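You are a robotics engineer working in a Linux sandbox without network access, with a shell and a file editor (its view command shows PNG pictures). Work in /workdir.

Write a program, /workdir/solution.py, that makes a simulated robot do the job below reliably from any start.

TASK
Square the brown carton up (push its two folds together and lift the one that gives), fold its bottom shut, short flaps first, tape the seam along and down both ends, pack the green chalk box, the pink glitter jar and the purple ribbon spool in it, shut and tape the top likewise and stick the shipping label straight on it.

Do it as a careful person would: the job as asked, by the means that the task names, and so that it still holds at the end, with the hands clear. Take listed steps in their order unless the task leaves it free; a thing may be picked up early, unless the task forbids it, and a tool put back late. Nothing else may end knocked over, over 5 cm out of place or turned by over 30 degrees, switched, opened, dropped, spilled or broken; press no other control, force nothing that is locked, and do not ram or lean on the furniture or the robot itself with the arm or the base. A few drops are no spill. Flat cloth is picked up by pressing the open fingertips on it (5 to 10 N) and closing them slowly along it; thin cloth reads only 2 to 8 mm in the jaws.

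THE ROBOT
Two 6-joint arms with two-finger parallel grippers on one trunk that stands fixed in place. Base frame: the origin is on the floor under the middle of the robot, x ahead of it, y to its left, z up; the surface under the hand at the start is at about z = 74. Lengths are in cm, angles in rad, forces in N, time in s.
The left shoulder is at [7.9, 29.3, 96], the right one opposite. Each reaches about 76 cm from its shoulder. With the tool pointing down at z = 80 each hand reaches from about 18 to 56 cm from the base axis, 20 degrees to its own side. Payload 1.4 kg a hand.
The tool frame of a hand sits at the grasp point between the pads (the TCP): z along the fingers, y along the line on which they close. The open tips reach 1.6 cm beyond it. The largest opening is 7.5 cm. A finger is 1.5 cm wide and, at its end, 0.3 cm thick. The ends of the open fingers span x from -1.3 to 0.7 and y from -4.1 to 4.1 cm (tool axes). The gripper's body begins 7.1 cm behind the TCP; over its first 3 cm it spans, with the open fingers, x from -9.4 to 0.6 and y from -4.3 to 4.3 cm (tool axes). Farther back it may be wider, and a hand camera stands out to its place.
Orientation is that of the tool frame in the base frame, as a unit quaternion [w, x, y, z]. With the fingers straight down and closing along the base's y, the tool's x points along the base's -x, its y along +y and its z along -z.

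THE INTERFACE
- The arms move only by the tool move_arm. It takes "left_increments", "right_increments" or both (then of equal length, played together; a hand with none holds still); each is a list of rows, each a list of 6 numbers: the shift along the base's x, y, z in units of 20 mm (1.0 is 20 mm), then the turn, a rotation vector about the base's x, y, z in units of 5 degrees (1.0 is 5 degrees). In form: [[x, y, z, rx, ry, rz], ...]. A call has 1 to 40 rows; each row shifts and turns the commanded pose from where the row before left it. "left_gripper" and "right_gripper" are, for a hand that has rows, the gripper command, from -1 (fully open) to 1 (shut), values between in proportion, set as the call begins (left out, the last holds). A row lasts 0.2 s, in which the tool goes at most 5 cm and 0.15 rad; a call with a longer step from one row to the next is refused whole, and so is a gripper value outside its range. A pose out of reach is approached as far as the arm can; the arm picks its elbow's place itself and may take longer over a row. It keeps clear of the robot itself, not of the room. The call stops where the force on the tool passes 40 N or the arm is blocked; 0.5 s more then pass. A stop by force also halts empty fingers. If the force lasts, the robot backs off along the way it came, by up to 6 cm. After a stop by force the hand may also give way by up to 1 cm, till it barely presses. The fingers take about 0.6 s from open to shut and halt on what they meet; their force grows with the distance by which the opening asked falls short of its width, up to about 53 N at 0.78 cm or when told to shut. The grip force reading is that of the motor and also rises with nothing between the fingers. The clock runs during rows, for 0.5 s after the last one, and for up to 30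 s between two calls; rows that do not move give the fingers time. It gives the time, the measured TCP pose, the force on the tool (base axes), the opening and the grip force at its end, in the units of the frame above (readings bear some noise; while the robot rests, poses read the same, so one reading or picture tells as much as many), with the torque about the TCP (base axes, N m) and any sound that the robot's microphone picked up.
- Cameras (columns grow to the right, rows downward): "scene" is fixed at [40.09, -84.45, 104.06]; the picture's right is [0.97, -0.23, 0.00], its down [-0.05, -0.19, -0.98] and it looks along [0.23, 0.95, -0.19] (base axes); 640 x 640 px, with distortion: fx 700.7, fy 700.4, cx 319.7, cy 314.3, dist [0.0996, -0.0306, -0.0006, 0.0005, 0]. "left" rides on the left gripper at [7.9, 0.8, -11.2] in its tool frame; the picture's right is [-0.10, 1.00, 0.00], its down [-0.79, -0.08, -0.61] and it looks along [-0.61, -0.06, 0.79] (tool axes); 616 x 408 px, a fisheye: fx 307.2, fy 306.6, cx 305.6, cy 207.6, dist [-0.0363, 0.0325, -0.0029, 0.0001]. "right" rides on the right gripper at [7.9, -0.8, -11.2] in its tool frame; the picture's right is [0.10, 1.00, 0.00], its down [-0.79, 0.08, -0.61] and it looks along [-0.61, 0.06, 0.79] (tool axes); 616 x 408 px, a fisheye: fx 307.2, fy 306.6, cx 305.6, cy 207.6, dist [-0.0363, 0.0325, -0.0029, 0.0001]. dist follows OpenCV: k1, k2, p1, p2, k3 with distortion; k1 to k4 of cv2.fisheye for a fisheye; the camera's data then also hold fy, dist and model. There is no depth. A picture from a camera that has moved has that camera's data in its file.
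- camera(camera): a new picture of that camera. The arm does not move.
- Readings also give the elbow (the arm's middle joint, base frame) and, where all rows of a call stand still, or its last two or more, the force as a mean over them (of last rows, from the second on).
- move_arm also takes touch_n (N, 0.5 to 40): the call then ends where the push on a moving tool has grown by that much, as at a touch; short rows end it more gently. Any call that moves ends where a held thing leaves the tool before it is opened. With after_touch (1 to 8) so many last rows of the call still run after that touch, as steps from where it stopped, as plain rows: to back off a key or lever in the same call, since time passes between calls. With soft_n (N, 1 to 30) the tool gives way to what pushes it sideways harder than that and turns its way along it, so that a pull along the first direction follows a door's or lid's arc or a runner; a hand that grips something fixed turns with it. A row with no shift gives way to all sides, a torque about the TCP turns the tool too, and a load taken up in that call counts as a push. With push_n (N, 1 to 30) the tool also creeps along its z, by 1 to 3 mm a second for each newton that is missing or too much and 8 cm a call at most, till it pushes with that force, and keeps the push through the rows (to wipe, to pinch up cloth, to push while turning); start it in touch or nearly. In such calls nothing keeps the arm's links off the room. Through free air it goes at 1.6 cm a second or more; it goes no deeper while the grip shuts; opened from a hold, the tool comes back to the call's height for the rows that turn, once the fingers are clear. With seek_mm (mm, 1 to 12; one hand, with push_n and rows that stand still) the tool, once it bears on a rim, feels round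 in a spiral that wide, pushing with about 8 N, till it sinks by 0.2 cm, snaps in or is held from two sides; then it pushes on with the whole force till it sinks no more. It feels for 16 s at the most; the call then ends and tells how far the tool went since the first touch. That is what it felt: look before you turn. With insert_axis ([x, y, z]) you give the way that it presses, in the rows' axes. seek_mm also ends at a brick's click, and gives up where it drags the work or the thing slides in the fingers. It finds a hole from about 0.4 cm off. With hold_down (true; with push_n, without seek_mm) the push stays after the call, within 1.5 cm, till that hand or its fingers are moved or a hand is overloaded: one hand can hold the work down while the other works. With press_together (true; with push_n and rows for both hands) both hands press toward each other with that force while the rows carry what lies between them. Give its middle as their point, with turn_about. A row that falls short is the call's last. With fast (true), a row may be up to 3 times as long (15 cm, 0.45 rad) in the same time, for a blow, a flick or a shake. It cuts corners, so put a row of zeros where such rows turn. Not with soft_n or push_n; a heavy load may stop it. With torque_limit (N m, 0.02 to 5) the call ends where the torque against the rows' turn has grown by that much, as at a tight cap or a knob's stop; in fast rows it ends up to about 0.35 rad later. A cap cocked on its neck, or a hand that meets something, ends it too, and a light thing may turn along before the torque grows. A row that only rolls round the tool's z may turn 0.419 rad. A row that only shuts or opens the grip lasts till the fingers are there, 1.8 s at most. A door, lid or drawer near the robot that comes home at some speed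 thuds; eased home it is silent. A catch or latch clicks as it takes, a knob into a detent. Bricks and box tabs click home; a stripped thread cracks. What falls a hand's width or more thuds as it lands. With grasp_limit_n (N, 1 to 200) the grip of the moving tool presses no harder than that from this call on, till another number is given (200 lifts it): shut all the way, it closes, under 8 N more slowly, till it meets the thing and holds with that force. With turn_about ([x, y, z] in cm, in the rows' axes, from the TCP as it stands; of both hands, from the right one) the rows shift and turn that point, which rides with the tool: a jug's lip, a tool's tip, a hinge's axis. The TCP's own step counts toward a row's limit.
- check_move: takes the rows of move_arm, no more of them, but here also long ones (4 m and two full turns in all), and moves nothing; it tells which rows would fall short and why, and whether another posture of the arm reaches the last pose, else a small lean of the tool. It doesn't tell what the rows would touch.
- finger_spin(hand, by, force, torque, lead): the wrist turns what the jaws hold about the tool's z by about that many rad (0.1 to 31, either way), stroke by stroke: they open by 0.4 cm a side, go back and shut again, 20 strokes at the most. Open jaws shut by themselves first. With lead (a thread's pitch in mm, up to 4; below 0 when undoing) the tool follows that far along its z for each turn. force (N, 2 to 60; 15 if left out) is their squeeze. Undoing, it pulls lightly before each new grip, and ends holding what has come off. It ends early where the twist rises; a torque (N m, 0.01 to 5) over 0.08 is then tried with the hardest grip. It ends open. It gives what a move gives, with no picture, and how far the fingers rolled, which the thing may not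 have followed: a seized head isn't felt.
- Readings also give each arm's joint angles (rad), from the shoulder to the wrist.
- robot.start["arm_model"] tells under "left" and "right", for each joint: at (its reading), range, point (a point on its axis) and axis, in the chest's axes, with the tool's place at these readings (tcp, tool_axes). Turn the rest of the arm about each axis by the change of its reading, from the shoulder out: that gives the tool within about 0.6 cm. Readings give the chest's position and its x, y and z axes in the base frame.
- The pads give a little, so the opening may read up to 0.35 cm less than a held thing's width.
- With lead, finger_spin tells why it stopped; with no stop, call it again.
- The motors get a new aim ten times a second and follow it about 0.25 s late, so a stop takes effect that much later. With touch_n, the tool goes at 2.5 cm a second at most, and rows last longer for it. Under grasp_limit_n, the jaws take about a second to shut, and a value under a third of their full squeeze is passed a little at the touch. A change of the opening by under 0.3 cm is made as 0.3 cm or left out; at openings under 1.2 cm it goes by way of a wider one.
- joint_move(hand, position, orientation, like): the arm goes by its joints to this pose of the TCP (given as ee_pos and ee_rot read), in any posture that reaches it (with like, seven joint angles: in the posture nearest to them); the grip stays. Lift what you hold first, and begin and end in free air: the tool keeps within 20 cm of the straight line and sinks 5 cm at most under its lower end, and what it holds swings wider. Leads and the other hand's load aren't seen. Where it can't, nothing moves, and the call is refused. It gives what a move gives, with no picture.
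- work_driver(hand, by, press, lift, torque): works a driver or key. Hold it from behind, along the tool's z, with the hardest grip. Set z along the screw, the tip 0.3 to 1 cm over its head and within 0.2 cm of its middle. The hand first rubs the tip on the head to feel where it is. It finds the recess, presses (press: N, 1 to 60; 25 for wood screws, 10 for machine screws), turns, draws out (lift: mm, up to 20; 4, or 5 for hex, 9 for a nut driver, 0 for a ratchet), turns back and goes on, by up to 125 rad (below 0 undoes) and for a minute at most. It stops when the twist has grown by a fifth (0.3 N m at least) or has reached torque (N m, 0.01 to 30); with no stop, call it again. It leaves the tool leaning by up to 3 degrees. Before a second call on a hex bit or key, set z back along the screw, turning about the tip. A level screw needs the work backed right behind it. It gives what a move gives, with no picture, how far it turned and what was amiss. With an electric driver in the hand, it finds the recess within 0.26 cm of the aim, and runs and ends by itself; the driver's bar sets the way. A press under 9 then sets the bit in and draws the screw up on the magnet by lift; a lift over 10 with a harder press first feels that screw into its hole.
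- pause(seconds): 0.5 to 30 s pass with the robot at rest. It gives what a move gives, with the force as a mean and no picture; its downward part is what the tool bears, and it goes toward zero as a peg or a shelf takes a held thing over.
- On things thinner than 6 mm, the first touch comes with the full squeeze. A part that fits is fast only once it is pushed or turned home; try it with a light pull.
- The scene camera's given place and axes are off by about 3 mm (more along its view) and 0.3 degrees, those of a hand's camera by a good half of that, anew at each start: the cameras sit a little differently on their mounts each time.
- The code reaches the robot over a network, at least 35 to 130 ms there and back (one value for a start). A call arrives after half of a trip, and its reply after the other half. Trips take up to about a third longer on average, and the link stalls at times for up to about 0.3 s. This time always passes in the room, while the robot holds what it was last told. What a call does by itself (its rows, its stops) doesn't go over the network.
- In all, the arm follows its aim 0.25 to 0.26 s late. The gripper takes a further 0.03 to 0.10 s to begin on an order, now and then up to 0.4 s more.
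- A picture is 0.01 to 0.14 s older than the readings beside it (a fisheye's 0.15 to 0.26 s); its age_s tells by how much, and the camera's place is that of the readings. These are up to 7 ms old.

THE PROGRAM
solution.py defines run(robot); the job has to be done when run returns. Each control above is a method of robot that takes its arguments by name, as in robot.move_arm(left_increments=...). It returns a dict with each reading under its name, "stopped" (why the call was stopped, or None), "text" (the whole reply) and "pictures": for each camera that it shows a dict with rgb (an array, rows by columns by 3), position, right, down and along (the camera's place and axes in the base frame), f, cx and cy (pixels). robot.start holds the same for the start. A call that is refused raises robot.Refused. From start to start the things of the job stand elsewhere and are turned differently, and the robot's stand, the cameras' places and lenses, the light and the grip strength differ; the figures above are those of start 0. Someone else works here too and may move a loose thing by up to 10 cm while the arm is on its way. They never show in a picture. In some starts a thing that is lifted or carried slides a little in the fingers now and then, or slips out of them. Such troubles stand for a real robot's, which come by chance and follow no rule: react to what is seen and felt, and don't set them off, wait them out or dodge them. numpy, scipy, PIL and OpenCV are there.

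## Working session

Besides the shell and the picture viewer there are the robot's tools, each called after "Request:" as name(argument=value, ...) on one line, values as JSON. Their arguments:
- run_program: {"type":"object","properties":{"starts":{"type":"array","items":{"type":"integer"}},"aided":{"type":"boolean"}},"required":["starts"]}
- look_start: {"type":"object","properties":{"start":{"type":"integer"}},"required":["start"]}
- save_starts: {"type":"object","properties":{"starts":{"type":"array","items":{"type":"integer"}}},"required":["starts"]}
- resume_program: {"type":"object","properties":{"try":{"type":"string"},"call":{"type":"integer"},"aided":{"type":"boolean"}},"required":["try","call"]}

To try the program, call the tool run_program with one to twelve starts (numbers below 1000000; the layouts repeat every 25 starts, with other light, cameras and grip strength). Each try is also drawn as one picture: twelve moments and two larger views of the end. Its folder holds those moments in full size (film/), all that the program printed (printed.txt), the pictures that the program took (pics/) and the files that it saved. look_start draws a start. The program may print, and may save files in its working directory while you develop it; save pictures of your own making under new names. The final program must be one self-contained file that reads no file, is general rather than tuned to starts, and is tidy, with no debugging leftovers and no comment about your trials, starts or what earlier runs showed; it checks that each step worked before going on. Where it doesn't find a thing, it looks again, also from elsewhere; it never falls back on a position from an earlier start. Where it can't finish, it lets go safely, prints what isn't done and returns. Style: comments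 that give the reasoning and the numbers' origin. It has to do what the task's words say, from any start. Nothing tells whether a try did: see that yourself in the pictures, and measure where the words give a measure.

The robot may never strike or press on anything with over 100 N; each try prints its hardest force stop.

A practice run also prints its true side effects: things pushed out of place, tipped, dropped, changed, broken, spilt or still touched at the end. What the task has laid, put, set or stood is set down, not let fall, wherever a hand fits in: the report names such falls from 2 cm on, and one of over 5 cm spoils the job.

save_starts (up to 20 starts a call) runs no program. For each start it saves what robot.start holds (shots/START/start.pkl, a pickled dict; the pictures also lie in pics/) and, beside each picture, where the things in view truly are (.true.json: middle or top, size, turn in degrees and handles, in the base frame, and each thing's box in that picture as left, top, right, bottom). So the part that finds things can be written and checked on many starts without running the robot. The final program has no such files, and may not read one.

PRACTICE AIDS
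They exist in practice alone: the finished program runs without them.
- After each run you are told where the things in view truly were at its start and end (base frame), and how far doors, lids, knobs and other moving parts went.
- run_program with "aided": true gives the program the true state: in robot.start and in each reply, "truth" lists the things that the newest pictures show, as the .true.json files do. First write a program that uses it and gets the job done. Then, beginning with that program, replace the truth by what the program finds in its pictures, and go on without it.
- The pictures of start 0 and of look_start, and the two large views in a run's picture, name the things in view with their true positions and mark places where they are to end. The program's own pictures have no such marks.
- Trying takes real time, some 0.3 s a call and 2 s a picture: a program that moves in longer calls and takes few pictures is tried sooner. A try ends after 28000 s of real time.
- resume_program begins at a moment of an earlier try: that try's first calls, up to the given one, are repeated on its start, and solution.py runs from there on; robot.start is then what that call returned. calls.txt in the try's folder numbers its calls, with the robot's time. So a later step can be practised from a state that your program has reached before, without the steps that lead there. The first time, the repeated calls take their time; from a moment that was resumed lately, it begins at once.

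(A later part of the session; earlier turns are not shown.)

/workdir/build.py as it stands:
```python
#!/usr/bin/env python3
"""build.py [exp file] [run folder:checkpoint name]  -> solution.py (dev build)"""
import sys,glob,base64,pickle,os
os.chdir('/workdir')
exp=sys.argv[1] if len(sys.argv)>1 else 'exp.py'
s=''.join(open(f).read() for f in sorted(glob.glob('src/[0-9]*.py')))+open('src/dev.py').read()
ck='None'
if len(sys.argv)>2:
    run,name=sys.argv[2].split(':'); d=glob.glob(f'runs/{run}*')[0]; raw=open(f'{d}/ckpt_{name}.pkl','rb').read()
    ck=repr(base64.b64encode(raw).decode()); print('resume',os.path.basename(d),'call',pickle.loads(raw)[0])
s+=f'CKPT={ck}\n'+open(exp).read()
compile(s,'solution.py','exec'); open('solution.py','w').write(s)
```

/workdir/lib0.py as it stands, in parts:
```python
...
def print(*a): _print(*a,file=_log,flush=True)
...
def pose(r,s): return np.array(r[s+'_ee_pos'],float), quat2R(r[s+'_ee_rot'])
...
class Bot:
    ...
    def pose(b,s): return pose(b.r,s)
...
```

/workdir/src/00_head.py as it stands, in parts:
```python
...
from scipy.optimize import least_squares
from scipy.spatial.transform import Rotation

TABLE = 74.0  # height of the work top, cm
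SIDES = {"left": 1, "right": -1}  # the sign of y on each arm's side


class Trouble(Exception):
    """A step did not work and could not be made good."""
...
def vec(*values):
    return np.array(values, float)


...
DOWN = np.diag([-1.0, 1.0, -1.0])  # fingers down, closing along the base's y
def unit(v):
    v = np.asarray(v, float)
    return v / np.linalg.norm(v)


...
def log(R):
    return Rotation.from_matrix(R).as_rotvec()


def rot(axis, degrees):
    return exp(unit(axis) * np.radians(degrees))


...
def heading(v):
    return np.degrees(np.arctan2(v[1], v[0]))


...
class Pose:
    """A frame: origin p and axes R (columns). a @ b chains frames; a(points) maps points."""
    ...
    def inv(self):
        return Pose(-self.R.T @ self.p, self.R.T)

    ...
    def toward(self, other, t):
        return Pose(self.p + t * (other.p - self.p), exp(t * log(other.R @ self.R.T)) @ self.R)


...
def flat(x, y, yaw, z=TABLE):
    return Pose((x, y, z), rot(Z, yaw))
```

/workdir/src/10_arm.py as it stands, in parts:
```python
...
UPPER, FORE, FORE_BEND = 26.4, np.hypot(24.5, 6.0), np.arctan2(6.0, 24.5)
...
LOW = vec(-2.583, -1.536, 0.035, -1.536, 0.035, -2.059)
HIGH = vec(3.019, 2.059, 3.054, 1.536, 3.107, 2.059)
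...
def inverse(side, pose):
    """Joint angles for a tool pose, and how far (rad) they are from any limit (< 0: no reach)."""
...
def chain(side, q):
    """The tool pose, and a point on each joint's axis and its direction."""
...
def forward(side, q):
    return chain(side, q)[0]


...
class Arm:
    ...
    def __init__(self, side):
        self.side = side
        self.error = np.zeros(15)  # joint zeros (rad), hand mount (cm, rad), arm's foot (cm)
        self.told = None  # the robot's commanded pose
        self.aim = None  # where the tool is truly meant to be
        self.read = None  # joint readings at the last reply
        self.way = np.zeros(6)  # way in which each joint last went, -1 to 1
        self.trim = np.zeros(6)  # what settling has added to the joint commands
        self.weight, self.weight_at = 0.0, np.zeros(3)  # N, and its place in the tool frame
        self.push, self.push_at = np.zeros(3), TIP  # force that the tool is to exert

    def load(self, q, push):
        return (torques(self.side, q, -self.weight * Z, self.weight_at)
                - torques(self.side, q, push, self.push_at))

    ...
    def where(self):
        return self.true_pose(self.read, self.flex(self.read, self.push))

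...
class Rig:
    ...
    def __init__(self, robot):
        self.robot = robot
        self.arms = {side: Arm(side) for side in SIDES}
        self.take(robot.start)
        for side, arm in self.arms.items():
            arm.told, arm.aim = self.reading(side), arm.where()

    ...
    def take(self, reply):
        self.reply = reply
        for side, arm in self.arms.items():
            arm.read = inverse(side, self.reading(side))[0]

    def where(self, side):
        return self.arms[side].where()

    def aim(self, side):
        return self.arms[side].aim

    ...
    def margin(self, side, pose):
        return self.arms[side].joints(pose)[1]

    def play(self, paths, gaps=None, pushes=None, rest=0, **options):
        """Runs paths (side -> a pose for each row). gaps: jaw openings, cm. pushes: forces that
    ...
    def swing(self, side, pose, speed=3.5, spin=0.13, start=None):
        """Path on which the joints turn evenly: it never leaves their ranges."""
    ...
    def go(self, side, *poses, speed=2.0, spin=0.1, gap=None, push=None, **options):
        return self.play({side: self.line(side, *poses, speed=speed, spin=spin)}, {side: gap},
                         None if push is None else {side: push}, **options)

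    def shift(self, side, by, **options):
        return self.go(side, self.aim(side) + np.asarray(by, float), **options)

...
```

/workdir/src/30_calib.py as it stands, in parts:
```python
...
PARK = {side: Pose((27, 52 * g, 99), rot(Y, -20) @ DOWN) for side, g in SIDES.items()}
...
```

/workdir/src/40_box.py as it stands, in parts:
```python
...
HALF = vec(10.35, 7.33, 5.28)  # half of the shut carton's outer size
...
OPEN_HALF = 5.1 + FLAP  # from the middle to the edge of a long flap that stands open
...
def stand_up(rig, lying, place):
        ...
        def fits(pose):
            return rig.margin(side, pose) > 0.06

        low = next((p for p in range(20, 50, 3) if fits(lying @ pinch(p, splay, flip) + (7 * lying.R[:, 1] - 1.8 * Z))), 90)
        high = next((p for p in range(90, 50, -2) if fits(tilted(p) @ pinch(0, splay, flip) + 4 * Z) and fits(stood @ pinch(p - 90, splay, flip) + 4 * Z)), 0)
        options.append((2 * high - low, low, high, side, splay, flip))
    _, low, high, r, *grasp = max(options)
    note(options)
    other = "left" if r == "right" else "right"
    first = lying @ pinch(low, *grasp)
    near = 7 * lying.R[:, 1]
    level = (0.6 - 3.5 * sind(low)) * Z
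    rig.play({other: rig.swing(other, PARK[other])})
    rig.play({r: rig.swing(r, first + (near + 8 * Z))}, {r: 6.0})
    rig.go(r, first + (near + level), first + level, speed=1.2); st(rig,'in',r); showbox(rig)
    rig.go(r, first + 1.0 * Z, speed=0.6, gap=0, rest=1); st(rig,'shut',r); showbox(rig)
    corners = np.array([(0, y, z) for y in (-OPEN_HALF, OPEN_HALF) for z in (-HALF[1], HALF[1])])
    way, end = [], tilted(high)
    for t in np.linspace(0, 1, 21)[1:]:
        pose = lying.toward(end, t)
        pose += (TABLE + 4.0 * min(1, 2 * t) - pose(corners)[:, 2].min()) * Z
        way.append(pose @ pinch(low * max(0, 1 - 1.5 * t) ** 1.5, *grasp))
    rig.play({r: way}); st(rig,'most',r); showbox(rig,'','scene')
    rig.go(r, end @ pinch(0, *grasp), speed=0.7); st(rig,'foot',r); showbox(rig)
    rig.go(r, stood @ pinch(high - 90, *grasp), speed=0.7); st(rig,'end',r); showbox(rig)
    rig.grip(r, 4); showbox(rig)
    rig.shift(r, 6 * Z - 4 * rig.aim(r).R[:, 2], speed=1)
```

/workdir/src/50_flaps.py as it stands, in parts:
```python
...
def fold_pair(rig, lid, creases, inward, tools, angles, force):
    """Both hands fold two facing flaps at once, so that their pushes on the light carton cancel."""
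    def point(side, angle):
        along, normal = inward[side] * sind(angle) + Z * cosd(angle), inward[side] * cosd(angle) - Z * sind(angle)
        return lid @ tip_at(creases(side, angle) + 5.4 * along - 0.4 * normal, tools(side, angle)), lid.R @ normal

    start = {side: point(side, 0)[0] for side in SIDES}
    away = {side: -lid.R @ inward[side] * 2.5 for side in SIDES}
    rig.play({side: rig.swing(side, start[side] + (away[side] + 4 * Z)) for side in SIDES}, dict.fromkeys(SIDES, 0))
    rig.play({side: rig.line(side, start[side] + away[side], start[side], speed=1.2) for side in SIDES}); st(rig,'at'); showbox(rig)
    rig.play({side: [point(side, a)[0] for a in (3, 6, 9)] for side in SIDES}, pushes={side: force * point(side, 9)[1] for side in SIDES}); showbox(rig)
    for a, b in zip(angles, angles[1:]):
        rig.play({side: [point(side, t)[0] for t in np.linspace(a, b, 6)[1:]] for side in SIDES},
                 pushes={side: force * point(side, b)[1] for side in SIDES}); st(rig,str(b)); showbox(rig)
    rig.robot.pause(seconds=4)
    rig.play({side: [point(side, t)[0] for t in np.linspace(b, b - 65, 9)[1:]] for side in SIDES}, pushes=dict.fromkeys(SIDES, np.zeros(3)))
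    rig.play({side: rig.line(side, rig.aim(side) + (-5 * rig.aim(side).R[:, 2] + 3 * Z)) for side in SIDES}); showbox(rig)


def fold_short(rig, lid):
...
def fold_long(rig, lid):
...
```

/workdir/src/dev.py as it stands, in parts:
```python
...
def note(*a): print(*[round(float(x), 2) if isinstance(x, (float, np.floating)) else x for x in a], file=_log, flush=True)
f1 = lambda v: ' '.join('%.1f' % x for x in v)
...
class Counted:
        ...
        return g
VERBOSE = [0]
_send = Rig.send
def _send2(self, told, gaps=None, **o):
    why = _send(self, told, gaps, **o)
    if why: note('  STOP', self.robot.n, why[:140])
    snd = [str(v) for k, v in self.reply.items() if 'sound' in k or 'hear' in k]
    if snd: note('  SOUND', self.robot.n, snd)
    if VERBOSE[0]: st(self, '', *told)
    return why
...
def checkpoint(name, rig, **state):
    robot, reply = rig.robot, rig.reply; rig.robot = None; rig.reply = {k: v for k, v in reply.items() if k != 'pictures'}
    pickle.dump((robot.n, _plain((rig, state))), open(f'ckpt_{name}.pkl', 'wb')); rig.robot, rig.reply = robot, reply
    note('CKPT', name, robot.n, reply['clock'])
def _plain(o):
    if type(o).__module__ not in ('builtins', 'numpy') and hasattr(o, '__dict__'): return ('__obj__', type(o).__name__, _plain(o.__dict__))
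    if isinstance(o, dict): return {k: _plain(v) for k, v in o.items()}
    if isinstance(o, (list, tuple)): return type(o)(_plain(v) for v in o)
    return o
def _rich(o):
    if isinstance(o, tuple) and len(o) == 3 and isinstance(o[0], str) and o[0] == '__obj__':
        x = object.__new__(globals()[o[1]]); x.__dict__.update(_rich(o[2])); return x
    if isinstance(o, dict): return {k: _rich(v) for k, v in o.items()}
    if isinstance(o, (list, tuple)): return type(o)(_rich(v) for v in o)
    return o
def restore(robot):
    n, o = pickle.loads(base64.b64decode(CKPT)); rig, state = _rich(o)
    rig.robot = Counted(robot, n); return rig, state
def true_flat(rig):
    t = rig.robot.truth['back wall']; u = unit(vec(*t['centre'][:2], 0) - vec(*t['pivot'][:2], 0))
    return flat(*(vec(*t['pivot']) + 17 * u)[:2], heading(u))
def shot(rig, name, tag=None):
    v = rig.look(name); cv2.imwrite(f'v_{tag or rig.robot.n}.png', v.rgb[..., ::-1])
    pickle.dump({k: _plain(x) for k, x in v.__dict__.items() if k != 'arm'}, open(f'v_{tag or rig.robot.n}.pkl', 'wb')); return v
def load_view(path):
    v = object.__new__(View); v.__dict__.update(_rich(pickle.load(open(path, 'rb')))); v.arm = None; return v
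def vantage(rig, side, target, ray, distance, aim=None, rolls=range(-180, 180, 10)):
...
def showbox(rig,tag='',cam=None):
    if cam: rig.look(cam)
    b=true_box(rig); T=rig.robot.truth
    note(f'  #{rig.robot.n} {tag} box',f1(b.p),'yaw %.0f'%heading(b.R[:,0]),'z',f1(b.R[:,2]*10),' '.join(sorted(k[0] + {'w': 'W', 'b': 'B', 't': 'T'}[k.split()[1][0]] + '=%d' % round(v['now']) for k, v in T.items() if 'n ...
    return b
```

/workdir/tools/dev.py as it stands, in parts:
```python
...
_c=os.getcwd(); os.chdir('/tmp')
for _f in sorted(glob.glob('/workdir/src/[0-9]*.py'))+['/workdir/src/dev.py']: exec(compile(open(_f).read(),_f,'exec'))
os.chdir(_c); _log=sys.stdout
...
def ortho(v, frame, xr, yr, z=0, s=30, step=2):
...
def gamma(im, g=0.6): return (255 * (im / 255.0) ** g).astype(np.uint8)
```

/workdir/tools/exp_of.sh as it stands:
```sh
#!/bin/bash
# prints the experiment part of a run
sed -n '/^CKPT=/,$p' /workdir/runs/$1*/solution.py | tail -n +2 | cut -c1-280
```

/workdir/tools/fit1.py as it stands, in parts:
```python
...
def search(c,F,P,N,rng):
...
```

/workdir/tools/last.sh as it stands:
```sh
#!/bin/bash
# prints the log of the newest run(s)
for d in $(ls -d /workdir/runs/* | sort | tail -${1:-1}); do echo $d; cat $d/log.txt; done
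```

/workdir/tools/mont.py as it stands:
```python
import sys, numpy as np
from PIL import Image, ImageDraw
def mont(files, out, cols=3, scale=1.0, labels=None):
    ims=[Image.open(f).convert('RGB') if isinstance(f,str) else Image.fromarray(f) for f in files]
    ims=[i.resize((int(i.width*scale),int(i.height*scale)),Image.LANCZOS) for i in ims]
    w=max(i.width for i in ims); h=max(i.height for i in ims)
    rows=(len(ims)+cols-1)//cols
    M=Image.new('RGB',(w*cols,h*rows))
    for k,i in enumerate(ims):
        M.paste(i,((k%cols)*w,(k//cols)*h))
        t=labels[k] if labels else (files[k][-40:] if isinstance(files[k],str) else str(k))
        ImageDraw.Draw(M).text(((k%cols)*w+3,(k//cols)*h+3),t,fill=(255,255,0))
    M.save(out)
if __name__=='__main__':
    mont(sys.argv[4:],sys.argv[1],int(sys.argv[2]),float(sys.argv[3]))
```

Request:
resume_program(try="025_start8", call=80, aided=true)

```text
start 8: the program ran to its end; ended at 201 s after 34 calls; force stops 1, the hardest at 40 N; side effects: none; picture: runs/039_start8/film.png
truly, at the start (base frame, cm): brown carton middle [47.0, -15.0, 74.2], turned -90.0 degrees; green chalk box middle [43.2, 24.5, 75.2], turned 86.0 degrees; brown carton inside top [42.5, -15.0, 81.3], turned -90.0 degrees; pink glitter jar middle [36.2, 15.4, 75.8], turned -156.0 degrees; purple ribbon spool middle [64.9, 1.5, 75.4], turned -24.0 degrees; shipping label middle [58.8, 12.5, 81.5], turned -90.0 degrees; brown carton left bottom flap middle [38.8, -12.0, 74.8], turned to 0.0 degrees (shut 90.0, open 0.0); brown carton front bottom flap middle [38.4, -15.0, 74.2], turned to 0.0 degrees (shut 90.0, open 0.0); brown carton left wall middle [47.0, -12.0, 74.8], turned to 2.0 degrees (shut 90.0,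 open 0.0); brown carton back bottom flap middle [38.4, -29.0, 75.1], turned to 0.0 degrees (shut 90.0, open 0.0); brown carton back wall middle [47.0, -29.0, 75.1], turned to 178.0 degrees (shut 90.0, open 0.0); brown carton left top flap middle [55.2, -12.0, 74.8], turned to 0.0 degrees (shut 90.0, open 0.0); label feeder middle [62.1, 12.5, 77.7], turned -90.0 degrees; brown carton front top flap middle [55.6, -15.0, 74.2], turned to 0.0 degrees (shut 90.0, open 0.0); brown carton back top flap middle [55.6, -29.0, 75.1], turned to 0.0 degrees (shut 90.0, open 0.0)
truly, at the end (base frame, cm): brown carton middle [42.0, -3.1, 74.2], turned -86.0 degrees; green chalk box middle [43.2, 24.5, 75.2], turned 86.0 degrees; brown carton inside top [37.6, -3.4, 81.4], turned -86.0 degrees; pink glitter jar middle [36.2, 15.4, 75.8], turned -156.0 degrees; purple ribbon spool middle [64.9, 1.5, 75.4], turned -24.0 degrees; shipping label middle [58.8, 12.5, 81.5], turned -90.0 degrees; brown carton back bottom flap middle [33.8, -10.4, 86.7], turned to 0.6 degrees (shut 90.0, open 0.0); brown carton back wall middle [42.4, -9.9, 86.8], turned to 119.0 degrees (shut 90.0, open 0.0); brown carton back top flap middle [51.0, -9.3, 86.9], turned to -1.2 degrees (shut 90.0, open 0.0); brown carton right bottom flap middle [34.6, -17.1, 80.4], turned to 0.0 degrees (shut 90.0, open 0.0); brown carton right wall middle [42.9, -16.6, 80.4], turned to 61.0 degrees (shut 90.0, open 0.0); brown carton left bottom flap middle [33.4, 3.1, 80.6], turned to 0.0 degrees (shut 90.0, open 0.0); brown carton left wall middle [41.6, 3.7, 80.6], turned to 61.0 degrees (shut 90.0, open 0.0); brown carton left top flap middle [49.8, 3.9, 80.5], turned to 5.2 degrees (shut 90.0, open 0.0); brown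 carton front bottom flap middle [33.4, -3.6, 74.2], turned to 1.1 degrees (shut 90.0, open 0.0); brown carton right top flap middle [51.1, -16.1, 80.4], turned to -0.0 degrees (shut 90.0, open 0.0)
truly, parts that move: brown carton left bottom flap turns from 90 (shut) to 0 (open) degrees: 0 at the start, 0 to 0 on the way, 0 at the end; brown carton front bottom flap turns from 90 (shut) to 0 (open) degrees: 0 at the start, 0 to 1.5 on the way, 1.1 at the end; brown carton left wall turns from 90 (shut) to 0 (open) degrees: 2 at the start, 2 to 135 on the way, 61 at the end; brown carton back bottom flap turns from 90 (shut) to 0 (open) degrees: 0 at the start, 0 to 0.6 on the way, 0.6 at the end; brown carton back wall turns from 90 (shut) to 0 (open) degrees: 178 at the start, 45 to 178 on the way, 119 at the end; brown carton left top flap turns from 90 (shut) to 0 (open) degrees: 0 at the start, 0 to 19.5 on the way, 5.2 at the end; brown carton front top flap turns from 90 (shut) to 0 (open) degrees: 0 at the start, -0.8 to 0.6 on the way, -0.5 at the end; brown carton back top flap turns from 90 (shut) to 0 (open) degrees: 0 at the start, -13 to 0 on the way, -1.2 at the end
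```

```bash
cd /workdir; tools/last.sh
```

```text
/workdir/runs/039_start8
  #81  box 43.4 -4.4 81.4 yaw 78 z 9.8 -2.0 -0.0 bB=0 bT=-1 lB=0 lT=6 rB=0 rT=0 rW=88
[(-20, 20, 0, 'left', 130, 1), (160, 20, 90, 'left', 135, 1), (-20, 20, 0, 'right', 55, -1), (132, 20, 76, 'right', 85, -1), (144, 20, 82, 'right', 105, -1), (78, 90, 84, 'right', 115, -1)]
  STOP 85 row 7 (row 7: the arm would meet the robot's body; short by 0.4 cm and 0.0 rad)
#85 in l tip 28.8 -2.2 89.5 lag 0.0 0.0 0.0 (0 0 0) F (0 -1 4) g 6.04
  #85  box 40.7 -8.3 80.9 yaw 95 z 10.0 0.8 -0.1 bB=0 bT=-1 fB=1 fT=0 lB=0 lT=6 rB=0 rW=72
#86 shut l tip 35.8 -3.9 90.1 lag -0.1 0.2 -0.2 (1 0 0) F (-2 2 0) g 0.0
  #86  box 41.9 -8.4 80.9 yaw 93 z 10.0 0.5 -0.1 bB=1 bT=-1 fB=1 fT=1 lB=0 lT=6 rB=0 rW=71
#87 most l tip 53.2 -9.1 97.4 lag -0.0 0.3 -0.2 (1 0 0) F (-1 0 1) g 0.0
  #88  box 41.9 -8.6 81.0 yaw 94 z 10.0 0.6 0.0 bB=1 bT=-1 fT=1 lB=0 lT=6 rB=0 rT=0 rW=71
#89 foot l tip 53.2 -9.1 93.5 lag -0.1 0.2 -0.1 (0 0 0) F (5 -4 2) g 0.0
  #89  box 41.9 -8.6 81.0 yaw 94 z 10.0 0.6 0.0 bB=1 bT=-1 fT=1 lB=0 lT=6 rB=0 rT=0 rW=71
#90 end l tip 53.2 -9.1 93.5 lag -0.1 0.2 -0.1 (0 0 0) F (4 -3 1) g 0.0
  #90  box 41.9 -8.6 81.0 yaw 94 z 10.0 0.6 0.0 bB=1 bT=-1 fT=1 lB=0 lT=6 rB=0 rT=0 rW=71
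  #91  box 41.9 -8.6 81.0 yaw 94 z 10.0 0.6 0.0 bB=1 bT=-1 fT=1 lB=0 lT=6 rB=0 rT=0 rW=71
  #93 stood box 41.9 -8.6 81.0 yaw 94 z 10.0 0.6 0.0 bB=1 bT=-1 fT=1 lB=0 lT=6 rB=0 rT=0 rW=71
CKPT stood 93 161.6
#95 at l tip 41.0 2.1 95.9 lag -0.3 0.1 -0.3 (0 0 0) F (-6 3 -1) g 0.0
#95 at r tip 42.5 -19.1 95.8 lag -0.1 0.0 -0.4 (0 0 1) F (1 0 0) g 0.0
  #95  box 41.9 -8.6 81.0 yaw 92 z 10.0 0.4 -0.1 bB=1 bT=-1 fB=1 lB=0 lT=6 rB=0 rT=0 rW=71
  #96  box 41.9 -8.6 81.0 yaw 92 z 10.0 0.4 -0.1 bB=1 bT=-1 fB=1 lB=0 lT=6 rB=0 rT=0 rW=71
#97 40 l tip 41.0 -1.9 94.4 lag -0.5 -0.3 -0.8 (0 0 -1) F (-5 4 -1) g 0.0
#97 40 r tip 41.5 -14.6 94.3 lag -0.9 0.9 -0.9 (1 3 2) F (-3 -1 0) g 0.0
  #97  box 41.9 -8.6 81.0 yaw 92 z 10.0 0.4 -0.1 bB=1 bT=-1 fB=1 lB=0 lT=6 rB=0 rT=0 rW=71
#98 70 l tip 41.0 -2.8 91.4 lag -0.6 0.5 -1.6 (2 1 0) F (0 2 0) g 0.0
#98 70 r tip 41.1 -13.7 91.6 lag -1.1 0.1 -1.4 (0 3 1) F (-4 -1 -2) g 0.0
  #98  box 41.9 -8.6 81.0 yaw 92 z 10.0 0.4 -0.1 bB=1 bT=-1 fB=1 lB=0 lT=6 rB=0 rT=0 rW=71
#99 105 l tip 41.0 -2.7 88.5 lag -0.6 1.0 -1.3 (2 1 0) F (0 1 2) g 0.0
#99 105 r tip 41.1 -14.4 88.3 lag -1.1 -1.0 -1.5 (-2 3 0) F (-4 -2 -1) g 0.0
  #99  box 41.9 -8.7 80.9 yaw 92 z 10.0 0.4 -0.0 bB=1 bT=-1 fB=1 lB=0 lT=6 rB=0 rT=0 rW=70
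#100 148 l tip 40.6 0.8 84.9 lag -0.9 2.4 -1.5 (5 2 1) F (-5 4 -1) g 0.0
#100 148 r tip 41.9 -17.3 85.7 lag -0.5 -1.8 -0.7 (-4 1 -1) F (-4 0 0) g 0.0
  #100  box 42.2 -6.9 79.9 yaw 92 z 10.0 0.5 -0.1 bB=1 bT=-1 fB=1 lB=0 lT=5 rB=0 rT=0 rW=51
  #103  box 42.1 -6.3 80.4 yaw 94 z 10.0 0.7 -0.1 bB=1 bT=-1 fB=1 lB=0 lT=5 rB=0 rT=0 rW=61
  #104 short box 42.1 -6.3 80.4 yaw 94 z 10.0 0.7 -0.1 bB=1 bT=-1 fB=1 lB=0 lT=5 rB=0 rT=0 rW=61
CKPT short 104 182.2
  !! margin 104 left -0.79 [ 0.45  1.12  0.23  1.73  0.61 -1.38]
  !! margin 105 left -0.75 [ 0.45  1.14  0.23  1.71  0.61 -1.38]
#106 at l tip 48.8 -6.6 97.2 lag -1.0 0.7 0.6 (-4 -9 0) F (-2 2 0) g 0.0
#106 at r tip 34.7 -6.8 96.5 lag 0.1 0.0 -0.1 (0 0 0) F (0 0 0) g 0.0
  #106  box 42.1 -6.3 80.4 yaw 94 z 10.0 0.7 -0.1 bB=1 bT=-1 fB=1 lB=0 lT=5 rB=0 rT=0 rW=61
  !! margin 106 left -0.39 [ 0.49  1.17  0.23  1.64  0.62 -1.34]
  #107  box 42.1 -6.3 80.4 yaw 94 z 10.0 0.7 -0.1 bB=1 bT=-1 fB=1 lB=0 lT=5 rB=0 rT=0 rW=61
  !! margin 107 left -0.29 [ 0.5   1.16  0.23  1.64  0.62 -1.32]
#108 35 l tip 47.3 -7.7 95.0 lag 0.8 -1.5 -0.9 (-3 -5 -1) F (5 -1 0) g 0.0
#108 35 r tip 38.9 -8.0 95.8 lag 1.1 -0.7 -0.1 (-1 -1 -2) F (-2 -1 1) g 0.0
  #108  box 42.1 -6.3 80.4 yaw 96 z 9.9 1.1 0.2 bB=1 bT=-1 fT=-1 lB=0 lT=5 rB=0 rT=0 rW=61
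  !! margin 108 left -0.06 [ 0.49  1.11  0.34  1.6   0.62 -1.32]
#109 65 l tip 43.2 -3.2 91.9 lag -1.2 0.8 -2.0 (4 2 0) F (-2 0 -1) g 0.0
#109 65 r tip 38.9 -9.9 91.3 lag -1.0 -1.2 -2.6 (-4 4 -1) F (0 1 2) g 0.0
  #109  box 42.1 -6.3 80.4 yaw 94 z 10.0 0.7 -0.1 bB=1 bT=-1 fB=1 lB=0 lT=5 rB=0 rT=0 rW=61
  STOP 110 stopped in row 5 (left hand): the arm was blocked (hand on something outside); the commanded pose is now the measured one
#110 95 l tip 42.3 -2.1 87.9 lag 0.0 0.0 0.0 (0 0 0) F (-6 2 -1) g 0.0
#110 95 r tip 38.0 -10.5 87.3 lag 0.0 0.0 0.0 (0 0 0) F (0 0 0) g 0.0
  #110  box 42.5 -7.1 79.8 yaw 94 z 10.0 0.7 -0.2 bB=1 bT=-1 fB=1 fT=-1 lB=0 lT=5 rB=0 rW=54
  !! margin 111 left -0.12 [ 0.5   1.16  0.23  1.64  0.63 -1.32]
  !! margin 112 left -0.42 [ 0.42  1.06  0.23  1.84  0.61 -1.45]
  #113  box 43.0 -7.2 80.4 yaw 92 z 10.0 0.4 -0.1 bB=1 bT=-1 fB=1 lB=0 lT=5 rB=0 rT=0 rW=61
  #114 long box 43.0 -7.2 80.4 yaw 92 z 10.0 0.4 -0.1 bB=1 bT=-1 fB=1 lB=0 lT=5 rB=0 rT=0 rW=61
CKPT long 114 201.0
```

```bash
cd /workdir
cat > exp.py <<'E'
def run(robot):
    rig,S=restore(robot); r='right'; l='left'
    q=vantage(rig,l,vec(40,-12,101),vec(0.3,-1,-0.15),30,aim=unit((-0.6,0,0.8)))
    rig.play({l:rig.swing(l,q)},{l:7.5},rest=2)
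    for k,(roll,gap) in enumerate(((17,0),(107,0),(107,6),(-73,6),(60,6))):
        P=Pose((38,-12,93),rot(Z,roll)@rot(Y,-8)@DOWN)
        rig.play({r:rig.swing(r,P)},{r:gap},rest=4); shot(rig,l,f'h{k}'); pickle.dump(_plain(rig.where(r)),open(f'h{k}.pkl','wb'))
    rig.play({s:rig.swing(s,PARK[s]) for s in SIDES},{r:3,l:3})
    rnd=np.random.default_rng(0); data=[]
    def rows(side,poses):
        a=rig.arms[side].told; out=[]
        for b in poses: out.append(np.r_[(b.p-a.p)/2,np.degrees(log(b.R@a.R.T))/5].tolist()); a=b
        return out
    def good(side,P): return min(inverse(side,p)[1] for p in P)>0.05
    n=0
    while n<40:
        side=(l,r)[n%2]; g=SIDES[side]
        R=rot(Z,rnd.uniform(-70,70))@rot(Y,-rnd.uniform(20,90))@DOWN@rot(Z,rnd.uniform(-110,110))
        A=Pose((48,rnd.uniform(-15,15),rnd.uniform(80,96)),R); P=[A+(-x,0,0) for x in range(0,26,2)]
        while P and inverse(side,P[-1])[1]<0.05: P.pop()
        if len(P)<6 or not good(side,P): continue
        pre=rig.swing(side,A,speed=12,spin=0.4)
        if len(pre)+len(P)>40: continue
        try: t=rig.robot.check_move(**{side+'_increments':rows(side,pre+P)})['text']
        except Exception as e: t=str(e)
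        data.append(('body',side,_plain(pre+P),t)); n+=1
    n=0
    while n<50:
        RR={s:rot(Z,-g*rnd.uniform(0,90))@rot(Y,-rnd.uniform(0,60))@DOWN@rot(Z,rnd.uniform(-110,110)) for s,g in SIDES.items()}
        c=vec(44,-5,90)+rnd.uniform(-5,5,3); d=rnd.uniform(-5,5,3)*(1,0,1)
        P={s:[Pose(c+g*(d+Y*y),RR[s]) for y in np.arange(14,-3,-1.0)] for s,g in SIDES.items()}
        if not all(good(s,P[s]) for s in SIDES): continue
        pre={s:rig.swing(s,P[s][0],speed=12,spin=0.4) for s in SIDES}; m=max(map(len,pre.values()))
        if m>22: continue
        P={s:pre[s]+[pre[s][-1]]*(m-len(pre[s]))+P[s] for s in SIDES}
        try: t=rig.robot.check_move(**{s+'_increments':rows(s,P[s]) for s in SIDES})['text']
        except Exception as e: t=str(e)
        data.append(('arms',None,_plain(P),t)); n+=1
    pickle.dump(data,open('probe.pkl','wb'))
E
./build.py exp.py 013:cal
```

```text
resume 013_start8 call 38
```

Request:
resume_program(try="013_start8", call=38, aided=true)

```text
start 8: the program ran to its end; ended at 103 s after 102 calls; force stops 0; side effects: none; picture: runs/040_start8/film.png
truly, at the start (base frame, cm): brown carton middle [47.0, -15.0, 74.2], turned -90.0 degrees; green chalk box middle [43.2, 24.5, 75.2], turned 86.0 degrees; brown carton inside top [42.5, -15.0, 81.3], turned -90.0 degrees; pink glitter jar middle [36.2, 15.4, 75.8], turned -156.0 degrees; purple ribbon spool middle [64.9, 1.5, 75.4], turned -24.0 degrees; shipping label middle [58.8, 12.5, 81.5], turned -90.0 degrees; brown carton left bottom flap middle [38.8, -12.0, 74.8], turned to 0.0 degrees (shut 90.0, open 0.0); brown carton front bottom flap middle [38.4, -15.0, 74.2], turned to 0.0 degrees (shut 90.0, open 0.0); brown carton left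 wall middle [47.0, -12.0, 74.8], turned to 2.0 degrees (shut 90.0, open 0.0); brown carton back bottom flap middle [38.4, -29.0, 75.1], turned to 0.0 degrees (shut 90.0, open 0.0); brown carton back wall middle [47.0, -29.0, 75.1], turned to 178.0 degrees (shut 90.0, open 0.0); brown carton left top flap middle [55.2, -12.0, 74.8], turned to 0.0 degrees (shut 90.0, open 0.0); label feeder middle [62.1, 12.5, 77.7], turned -90.0 degrees; brown carton front top flap middle [55.6, -15.0, 74.2], turned to 0.0 degrees (shut 90.0, open 0.0); brown carton back top flap middle [55.6, -29.0, 75.1], turned to 0.0 degrees (shut 90.0, open 0.0)
truly, at the end (base frame, cm): brown carton middle [47.0, -15.0, 74.2], turned -90.0 degrees; green chalk box middle [43.2, 24.5, 75.2], turned 86.0 degrees; brown carton inside top [42.5, -15.0, 81.3], turned -90.0 degrees; pink glitter jar middle [36.2, 15.4, 75.8], turned -156.0 degrees; purple ribbon spool middle [64.9, 1.5, 75.4], turned -24.0 degrees; shipping label middle [58.8, 12.5, 81.5], turned -90.0 degrees; brown carton right bottom flap middle [38.8, -32.0, 74.4], turned to -0.0 degrees (shut 90.0, open 0.0); brown carton back bottom flap middle [38.4, -29.0, 75.1], turned to 0.0 degrees (shut 90.0, open 0.0); blue tape gun middle [51.9, -55.1, 76.9], turned 10.0 degrees; brown carton right wall middle [47.0, -32.0, 74.4], turned to 2.0 degrees (shut 90.0, open 0.0); brown carton back wall middle [47.0, -29.0, 75.1], turned to 178.0 degrees (shut 90.0, open 0.0); brown carton back top flap middle [55.6, -29.0, 75.1], turned to 0.0 degrees (shut 90.0, open 0.0)
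truly, parts that move: brown carton left bottom flap turns from 90 (shut) to 0 (open) degrees: 0 at the start, 0 to 0 on the way, 0 at the end; brown carton front bottom flap turns from 90 (shut) to 0 (open) degrees: 0 at the start, 0 to 0 on the way, 0 at the end; brown carton left wall turns from 90 (shut) to 0 (open) degrees: 2 at the start, 2 to 2 on the way, 2 at the end; brown carton back bottom flap turns from 90 (shut) to 0 (open) degrees: 0 at the start, 0 to 0 on the way, 0 at the end; brown carton back wall turns from 90 (shut) to 0 (open) degrees: 178 at the start, 178 to 178 on the way, 178 at the end; brown carton left top flap turns from 90 (shut) to 0 (open) degrees: 0 at the start, 0 to 0 on the way, 0 at the end; brown carton front top flap turns from 90 (shut) to 0 (open) degrees: 0 at the start, 0 to 0 on the way, 0 at the end; brown carton back top flap turns from 90 (shut) to 0 (open) degrees: 0 at the start, 0 to 0 on the way, 0 at the end
```

```bash
cd /workdir; tools/last.sh; cat > /tmp/h.py <<'E'
exec(open('/workdir/tools/dev.py').read())
d='/workdir/runs/040_start8/'
ims=[]
for k in (0,1,2,3):
    v=load_view(d+f'v_h{k}.pkl'); P=_rich(pickle.load(open(d+f'h{k}.pkl','rb')))
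    print(P.inv()(v.pose.p))
    F=P@Pose(R=np.column_stack([X,-Z,Y])) if k==0 else P@Pose(R=np.column_stack([Y,-Z,-X]))
    ims.append(gamma(ortho(v,F,(-13,13),(-3,24),z=0 if k==0 else 4,s=22),0.5))
mont(ims,'/workdir/view/a.png',2,1.0)
D=pickle.load(open(d+'probe.pkl','rb'))
for x in D[:3]+D[40:43]: print(x[3][:400])
E
python3 /tmp/h.py
```

```text
/workdir/runs/040_start8
[ -4.44  29.04 -12.1 ]
[-30.71  -2.75  -8.56]
[-30.69  -2.76  -8.56]
[ 27.22   2.34 -16.44]
left hand would fall short: row 21 (row 21: the arm would meet the robot's body; short by 2.1 cm and 0.0 rad; no clear posture reaches the last pose from here; it does with the tool turned by [0.0, 0.052, -0.262] rad about the base axes)
right hand would fall short: row 16 (row 16: the arm would meet the robot's body; short by 1.4 cm and 0.0 rad; no clear posture reaches the last pose from here)
left hand would fall short: row 19 (row 19: the arm would meet the robot's body; short by 1.0 cm and 0.0 rad; no clear posture reaches the last pose from here; it does with the tool turned by [0.105, 0.244, -0.017] rad about the base axes)
left hand would fall short: row 18, 19 (row 18: the arm would meet the other arm; short by 1.1 cm and 0.0 rad; another posture of the arm reaches the last pose)
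right hand would fall short: row 17, 18 (row 17: the arm would meet the other arm; short by 1.0 cm and 0.0 rad; another posture of the arm reaches the last pose)
left hand would fall short: row 17, 18 (row 17: the arm would meet the other arm; short by 1.1 cm and 0.0 rad; another posture of the arm reaches the last pose)
right hand would fall short: row 16, 17 (row 16: the arm would meet the other arm; short by 1.0 cm and 0.0 rad; another posture of the arm reaches the last pose)
every row is in reach
```

View /workdir/view/a.png

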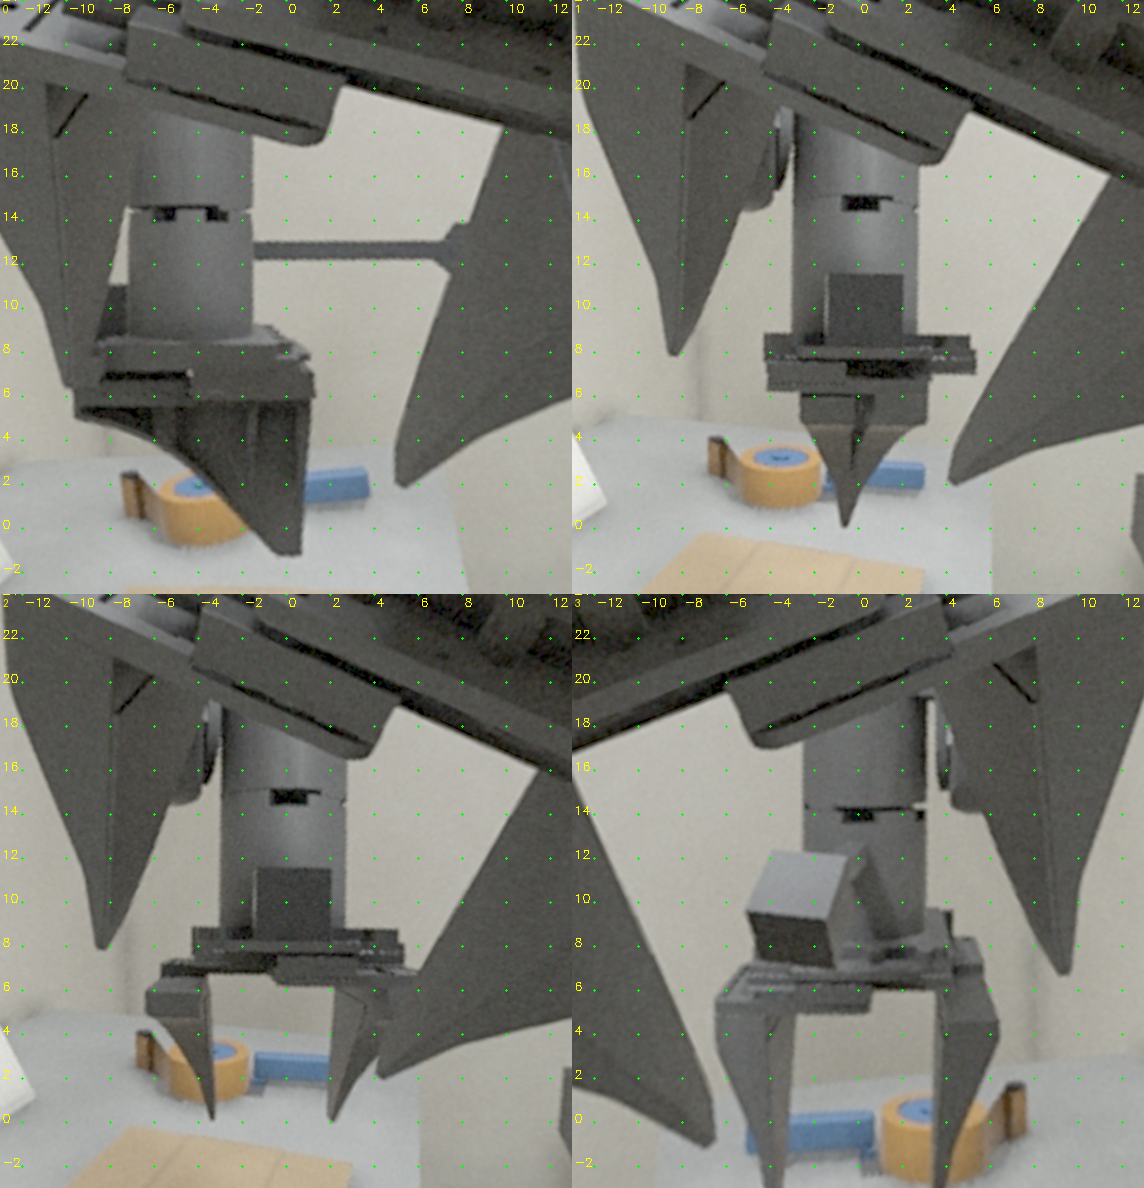

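```bash
cd /workdir; cat > src/15_room.py <<'E'


# ---------------------------------------------------------------- keeping clear
# Arms are clouds of balls (x, y, z, radius), measured on pictures of one hand taken by the
# other; everything else is a block: a pose and half sizes.

PALM_BALLS = np.array([(x, y, -7.4, 1.9) for x in (-0.8, -4.3, -7.8) for y in (-2.9, 0, 2.9)]
                      + [(-4.4, 0, z, 3.1) for z in (-10.5, -13.5, -16.5)]
                      + [(-7.5, 0, -10, 2.0), (1, 0, -12.5, 1), (3.5, 0, -12.5, 1), (6, 0, -12.5, 1), (8.7, 0, -12.2, 2.0)])
FINGER_BALLS = np.array([(0.2, 0.1, 1.1, 0.5), (-0.8, 0.1, 1.1, 0.5), (-0.1, 0.3, -0.3, 0.85), (-1.5, 0.3, -0.3, 0.85),
                         (-0.4, 0.7, -2.2, 1.2), (-2.6, 0.7, -2.2, 1.2), (-0.6, 1.2, -5, 1.5), (-3, 1.2, -4.7, 1.5),
                         (-5.6, 1.2, -5.3, 1.5), (-8.1, 1.2, -6, 1.5)])
HAND_COUNT = len(PALM_BALLS) + 2 * len(FINGER_BALLS)
STAND = (Pose((2, 0, 86.5)), vec(12, 42, 2.8))  # the slab that carries both arms


def hand_balls(gap):
    finger = FINGER_BALLS + (0, gap / 2, 0, 0)
    return np.vstack([finger, finger * (1, -1, 1, 1), PALM_BALLS])


def placed(pose, balls):
    return np.column_stack([pose(balls[:, :3]), balls[:, 3]])


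def arm_balls(side, q, hand):
    """The hand's balls (tool frame) and those of the wrist, forearm and upper arm, placed."""
    pose, points, _ = chain(side, q)
    links = [np.linspace(points[k], points[k - 1], n) for k, n in ((4, 3), (3, 7), (2, 6))]
    links = np.vstack([links[0], links[1][1:], links[2][1:-1]])
    return np.vstack([placed(pose, hand), np.column_stack([links, np.full(len(links), 4.0)])])


def to_block(balls, pose, half):
    beyond = np.abs((balls[:, :3] - pose.p) @ pose.R) - half
    return (np.linalg.norm(np.maximum(beyond, 0), axis=1) + np.minimum(beyond.max(1), 0) - balls[:, 3]).min()


def to_balls(a, b):
    return (cdist(a[:, :3], b[:, :3]) - a[:, 3:] - b[:, 3]).min()
E
sed -i 's/^from scipy.spatial.transform import Rotation/from scipy.spatial.distance import cdist\nfrom scipy.spatial.transform import Rotation/' src/00_head.py
cat > /tmp/h2.py <<'E'
exec(open('/workdir/tools/dev.py').read())
import re
D=pickle.load(open('/workdir/runs/040_start8/probe.pkl','rb'))
def B(s,p): return arm_balls(s,inverse(s,p)[0],hand_balls(3))
out=[];free=[]
for kind,side,P,t in D[:40]:
    P=_rich(P); m=re.search(r'row (\d+): the arm would meet the robot.s body; short by ([\d.]+)',t)
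    if m:
        k=int(m[1])-1; p=P[k].toward(P[k-1],float(m[2])/np.linalg.norm(P[k].p-P[k-1].p)); b=B(side,p)
        i=np.argmin([to_block(b[j:j+1],*STAND) for j in range(len(b))]); out.append((round(float(to_block(b,*STAND)),1),int(i),f1(b[i,:3])))
    elif 'every' in t: free.append(round(float(min(to_block(B(side,p),*STAND) for p in P)),1))
print(sorted(out)); print(sorted(free))
out=[];free=[]
for kind,side,P,t in D[40:]:
    P=_rich(P); m=re.findall(r'row (\d+): the arm would meet the other arm; short by ([\d.]+)',t)
    gap=lambda k: round(float(to_balls(B('left',P['left'][k]),B('right',P['right'][k]))),1)
    if m:
        k=min(int(a[0]) for a in m)-1; out.append((gap(k-1),gap(k)))
    elif 'every' in t: free.append(min(gap(k) for k in range(len(P['left']))))
print(sorted(out)); print(sorted(free))
E
python3 /tmp/h2.py
```

```text
[(-3.1, 36, '11.0 7.2 88.2'), (-1.0, 26, '14.9 9.2 88.2'), (0.4, 36, '16.4 3.3 87.8'), (0.5, 37, '14.5 9.6 93.7'), (0.6, 37, '14.6 4.7 93.8'), (0.6, 37, '17.2 -1.7 92.6'), (0.8, 37, '14.6 2.8 94.1'), (1.2, 39, '19.2 -0.6 89.5'), (1.3, 36, '17.3 0.6 86.6'), (2.1, 36, '17.7 -9.9 82.0'), (2.3, 41, '20.0 -2.1 91.3'), (2.5, 36, '18.3 1.5 82.1')]
[-2.3, -1.6, -1.5, 0.5, 0.8, 0.8, 1.3, 1.4, 1.7, 1.9, 1.9, 2.3, 2.5, 2.8, 2.8, 3.8, 4.1, 4.5, 5.1, 5.6, 6.4, 6.6, 7.3, 7.3, 7.4, 7.4, 7.6]
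[(-2.9, -2.4), (-2.7, -2.8), (-2.6, -4.0), (-2.6, -3.4), (-2.2, -1.8), (-2.0, -2.3), (-1.9, -1.8), (-1.1, -0.7), (-0.8, -2.8), (-0.8, -1.5), (-0.4, 0.4), (-0.3, -0.6), (0.1, -1.2), (0.2, -1.8), (0.3, -1.4), (0.4, -0.1), (0.7, -1.3), (0.8, -0.9), (0.9, 0.4), (1.0, -0.9), (2.5, 0.9), (2.9, 0.9), (3.5, 2.4)]
[-6.0, -5.6, -5.1, -4.5, -4.2, -4.2, -4.0, -4.0, -3.6, -3.4, -3.2, -3.1, -3.0, -2.9, -2.8, -2.5, -2.4, -2.3, -1.9, -1.9, -1.6, -0.7, -0.6, 0.2, 1.5, 2.9, 3.6]
```

```bash
cd /workdir; python3 - <<'E'
s=open('src/15_room.py').read()
s=s.replace('STAND = (Pose((2, 0, 86.5)), vec(12, 42, 2.8))  # the slab that carries both arms',
'''# The slab that carries both arms, with the margin that the robot keeps from it, and the table.
FIXED = {"stand": (Pose((2, 0, 86.5)), vec(12.7, 42, 3.5)), "table": (Pose((60, 0, TABLE - 20)), vec(40, 99, 20))}''')
s+='''

def clearances(rig, side, gap=None, ignore=()):
    """A function of the joint angles: the distances from that arm to the other and to each block."""
    def balls(side, gap):
        return np.vstack([hand_balls(max(rig.gap(side), gap or 0)), rig.arms[side].held])

    other = OTHER[side]
    hand, there = balls(side, gap), arm_balls(other, inverse(other, rig.aim(other))[0], balls(other, 0))
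    blocks = [block for name, block in {**FIXED, **rig.room}.items() if name not in ignore]

    def distances(q):
        here = arm_balls(side, q, hand)
        return np.array([to_balls(here, there) - 1] + [to_block(here[:-4], *block) for block in blocks])

    return distances


def route(distances, first, last):
    """Joint angles to pass on a free way: two random trees that meet, then cut short."""
    # 2 cm covers the lag of the soft arms; an end that is nearer to something sets its own bound.
    least = np.minimum(2.0, np.minimum(distances(first), distances(last)) - 0.2)

    def free(a, b):
        parts = np.linspace(0, 1, int(np.abs(b - a).max() / 0.05) + 2)[1:]
        return all((distances(a + (b - a) * t) >= least).all() for t in np.r_[parts[::-4], parts])

    if free(first, last):
        return [last]
    random, trees = np.random.default_rng(0), ([[first]], [[last]])
    for k in range(2000):
        mine, others = trees[k % 2], trees[1 - k % 2]
        branch = mine[random.integers(len(mine)) * (k % 6 > 1)]
        q = branch[-1] + random.normal(0, (0.15, 0.25, 0.25, 0.3, 0.3, 0.3)) + (0, -0.15, 0, 0, 0, 0)
        q = np.clip(q, LOW + 0.12, HIGH - 0.12)
        if q[2] < FORE_BEND + 0.3 or not free(branch[-1], q):
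            continue
        mine.append(branch + [q])
        near = min(others, key=lambda b: np.abs(b[-1] - q).max())
        if free(q, near[-1]):
            way = (mine[-1] + near[::-1])[::1 if k % 2 == 0 else -1]
            kept, i = [], 0
            while i < len(way) - 1:
                i = next(j for j in range(len(way) - 1, i, -1) if j == i + 1 or free(way[i], way[j]))
                kept.append(way[i])
            return kept
    raise Trouble("found no free way for an arm")


def travel(rig, side, pose, gap=None, rest=0, speed=3.2):
    """Takes one hand to pose through free air."""
    here, path = rig.aim(side), []
    for q in route(clearances(rig, side, gap), inverse(side, here)[0], inverse(side, pose)[0]):
        path += rig.swing(side, forward(side, q), speed=speed, start=path[-1] if path else here)
    return rig.play({side: path}, {side: gap}, rest=rest)
'''
s=s.replace('HAND_COUNT = len(PALM_BALLS) + 2 * len(FINGER_BALLS)\n','')
open('src/15_room.py','w').write(s)
s=open('src/00_head.py').read()
s=s.replace("on each arm's side\n","on each arm's side\nOTHER = {\"left\": \"right\", \"right\": \"left\"}\n")
open('src/00_head.py','w').write(s)
s=open('src/10_arm.py').read()
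s=s.replace("        self.push, self.push_at =","        self.held = np.zeros((0, 4))  # balls (tool frame) round what the hand carries\n        self.push, self.push_at =")
s=s.replace("        self.take(robot.start)\n","        self.room = {}  # name -> (pose, half sizes) of the things on the table\n        self.take(robot.start)\n")
open('src/10_arm.py','w').write(s)
s=open('src/dev.py').read()
s=s.replace("    rig.robot = Counted(robot, n); return rig, state","""    rig.robot = Counted(robot, n)
    if not hasattr(rig,'room'):
        rig.room={'gun':(flat(52.8,-55.5,10,76.9),vec(16,7,2.9)),'feeder':(flat(62.1,12,0,77.7),vec(7,6,3.8)),'leaflet':(flat(85,-15,0,85),vec(10,22,15)),
                  'chalk':(flat(44,24,86,75.2),vec(4.4,2.6,1.2)),'jar':(flat(37,15,0,75.8),vec(2.3,2.3,1.8)),'spool':(flat(65.7,1,0,75.4),vec(2.6,2.6,1.4))}
        for a in rig.arms.values(): a.held=np.zeros((0,4))
    return rig, state""")
s=s.replace("    if why: note('  STOP', self.robot.n, why[:140])","    if why:\n        note('  STOP', self.robot.n, why[:140])\n        if STRICT[0]: raise Trouble(why)")
s=s.replace("VERBOSE = [0]","VERBOSE = [0]; STRICT = [1]")
s+='''
def run(robot):
    try: experiment(robot)
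    except Trouble as e: note('TROUBLE', str(e)[:100])
'''
open('src/dev.py','w').write(s)

s=open('src/40_box.py').read()
s=s.replace('''            return rig.margin(side, pose) > 0.06
''','''            return rig.margin(side, pose) > 0.06 and to_block(arm_balls(side, inverse(side, pose)[0], hand_balls(6))[:-8], *FIXED["stand"]) > 1.5
''')
s=s.replace('''    rig.play({other: rig.swing(other, PARK[other])})
    rig.play({r: rig.swing(r, first + (near + 8 * Z))}, {r: 6.0})
    rig.go(r, first + (near + level), first + level, speed=1.2)''','''    rig.room["carton"] = (lying, vec(HALF[0], OPEN_HALF, HALF[1]))
    travel(rig, other, PARK[other])
    travel(rig, r, first + (near + level), gap=6.0)
    rig.go(r, first + level, speed=1.2)''')
s=s.replace("    rig.shift(r, 6 * Z - 4 * rig.aim(r).R[:, 2], speed=1)\n","    rig.shift(r, 6 * Z - 4 * rig.aim(r).R[:, 2], speed=1)\n    rig.room[\"carton\"] = (place + OPEN_HALF * Z, vec(HALF[0], HALF[1], OPEN_HALF))\n")
open('src/40_box.py','w').write(s)
s=open('src/50_flaps.py').read()
s=s.replace('''    rig.play({side: rig.swing(side, start[side] + (away[side] + 4 * Z)) for side in SIDES}, dict.fromkeys(SIDES, 0))
''','''    for side in SIDES:
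        travel(rig, side, start[side] + (away[side] + 4 * Z), gap=0)
''')
open('src/50_flaps.py','w').write(s)
E
cat > exp.py <<'E'
def experiment(robot):
    rig,S=restore(robot)
    b=showbox(rig,'','scene')
    rig.shift('right',(0,-4,8))
    stand_up(rig,flat(*b.p[:2],heading(b.R[:,0]),b.p[2]),flat(47,-13,130))
    b=showbox(rig,'stood','scene')
    if b.R[2,2]>-0.9: return
    checkpoint('stood',rig)
    fold_short(rig,flat(*b.p[:2],heading(b.R[:,0]),91.2))
    b=showbox(rig,'short','scene')
    checkpoint('short',rig)
    fold_long(rig,flat(*b.p[:2],heading(b.R[:,0]),91.2))
    b=showbox(rig,'long','scene')
    checkpoint('long',rig)
E
./build.py exp.py 025:tube
```

```text
resume 025_start8 call 80
```

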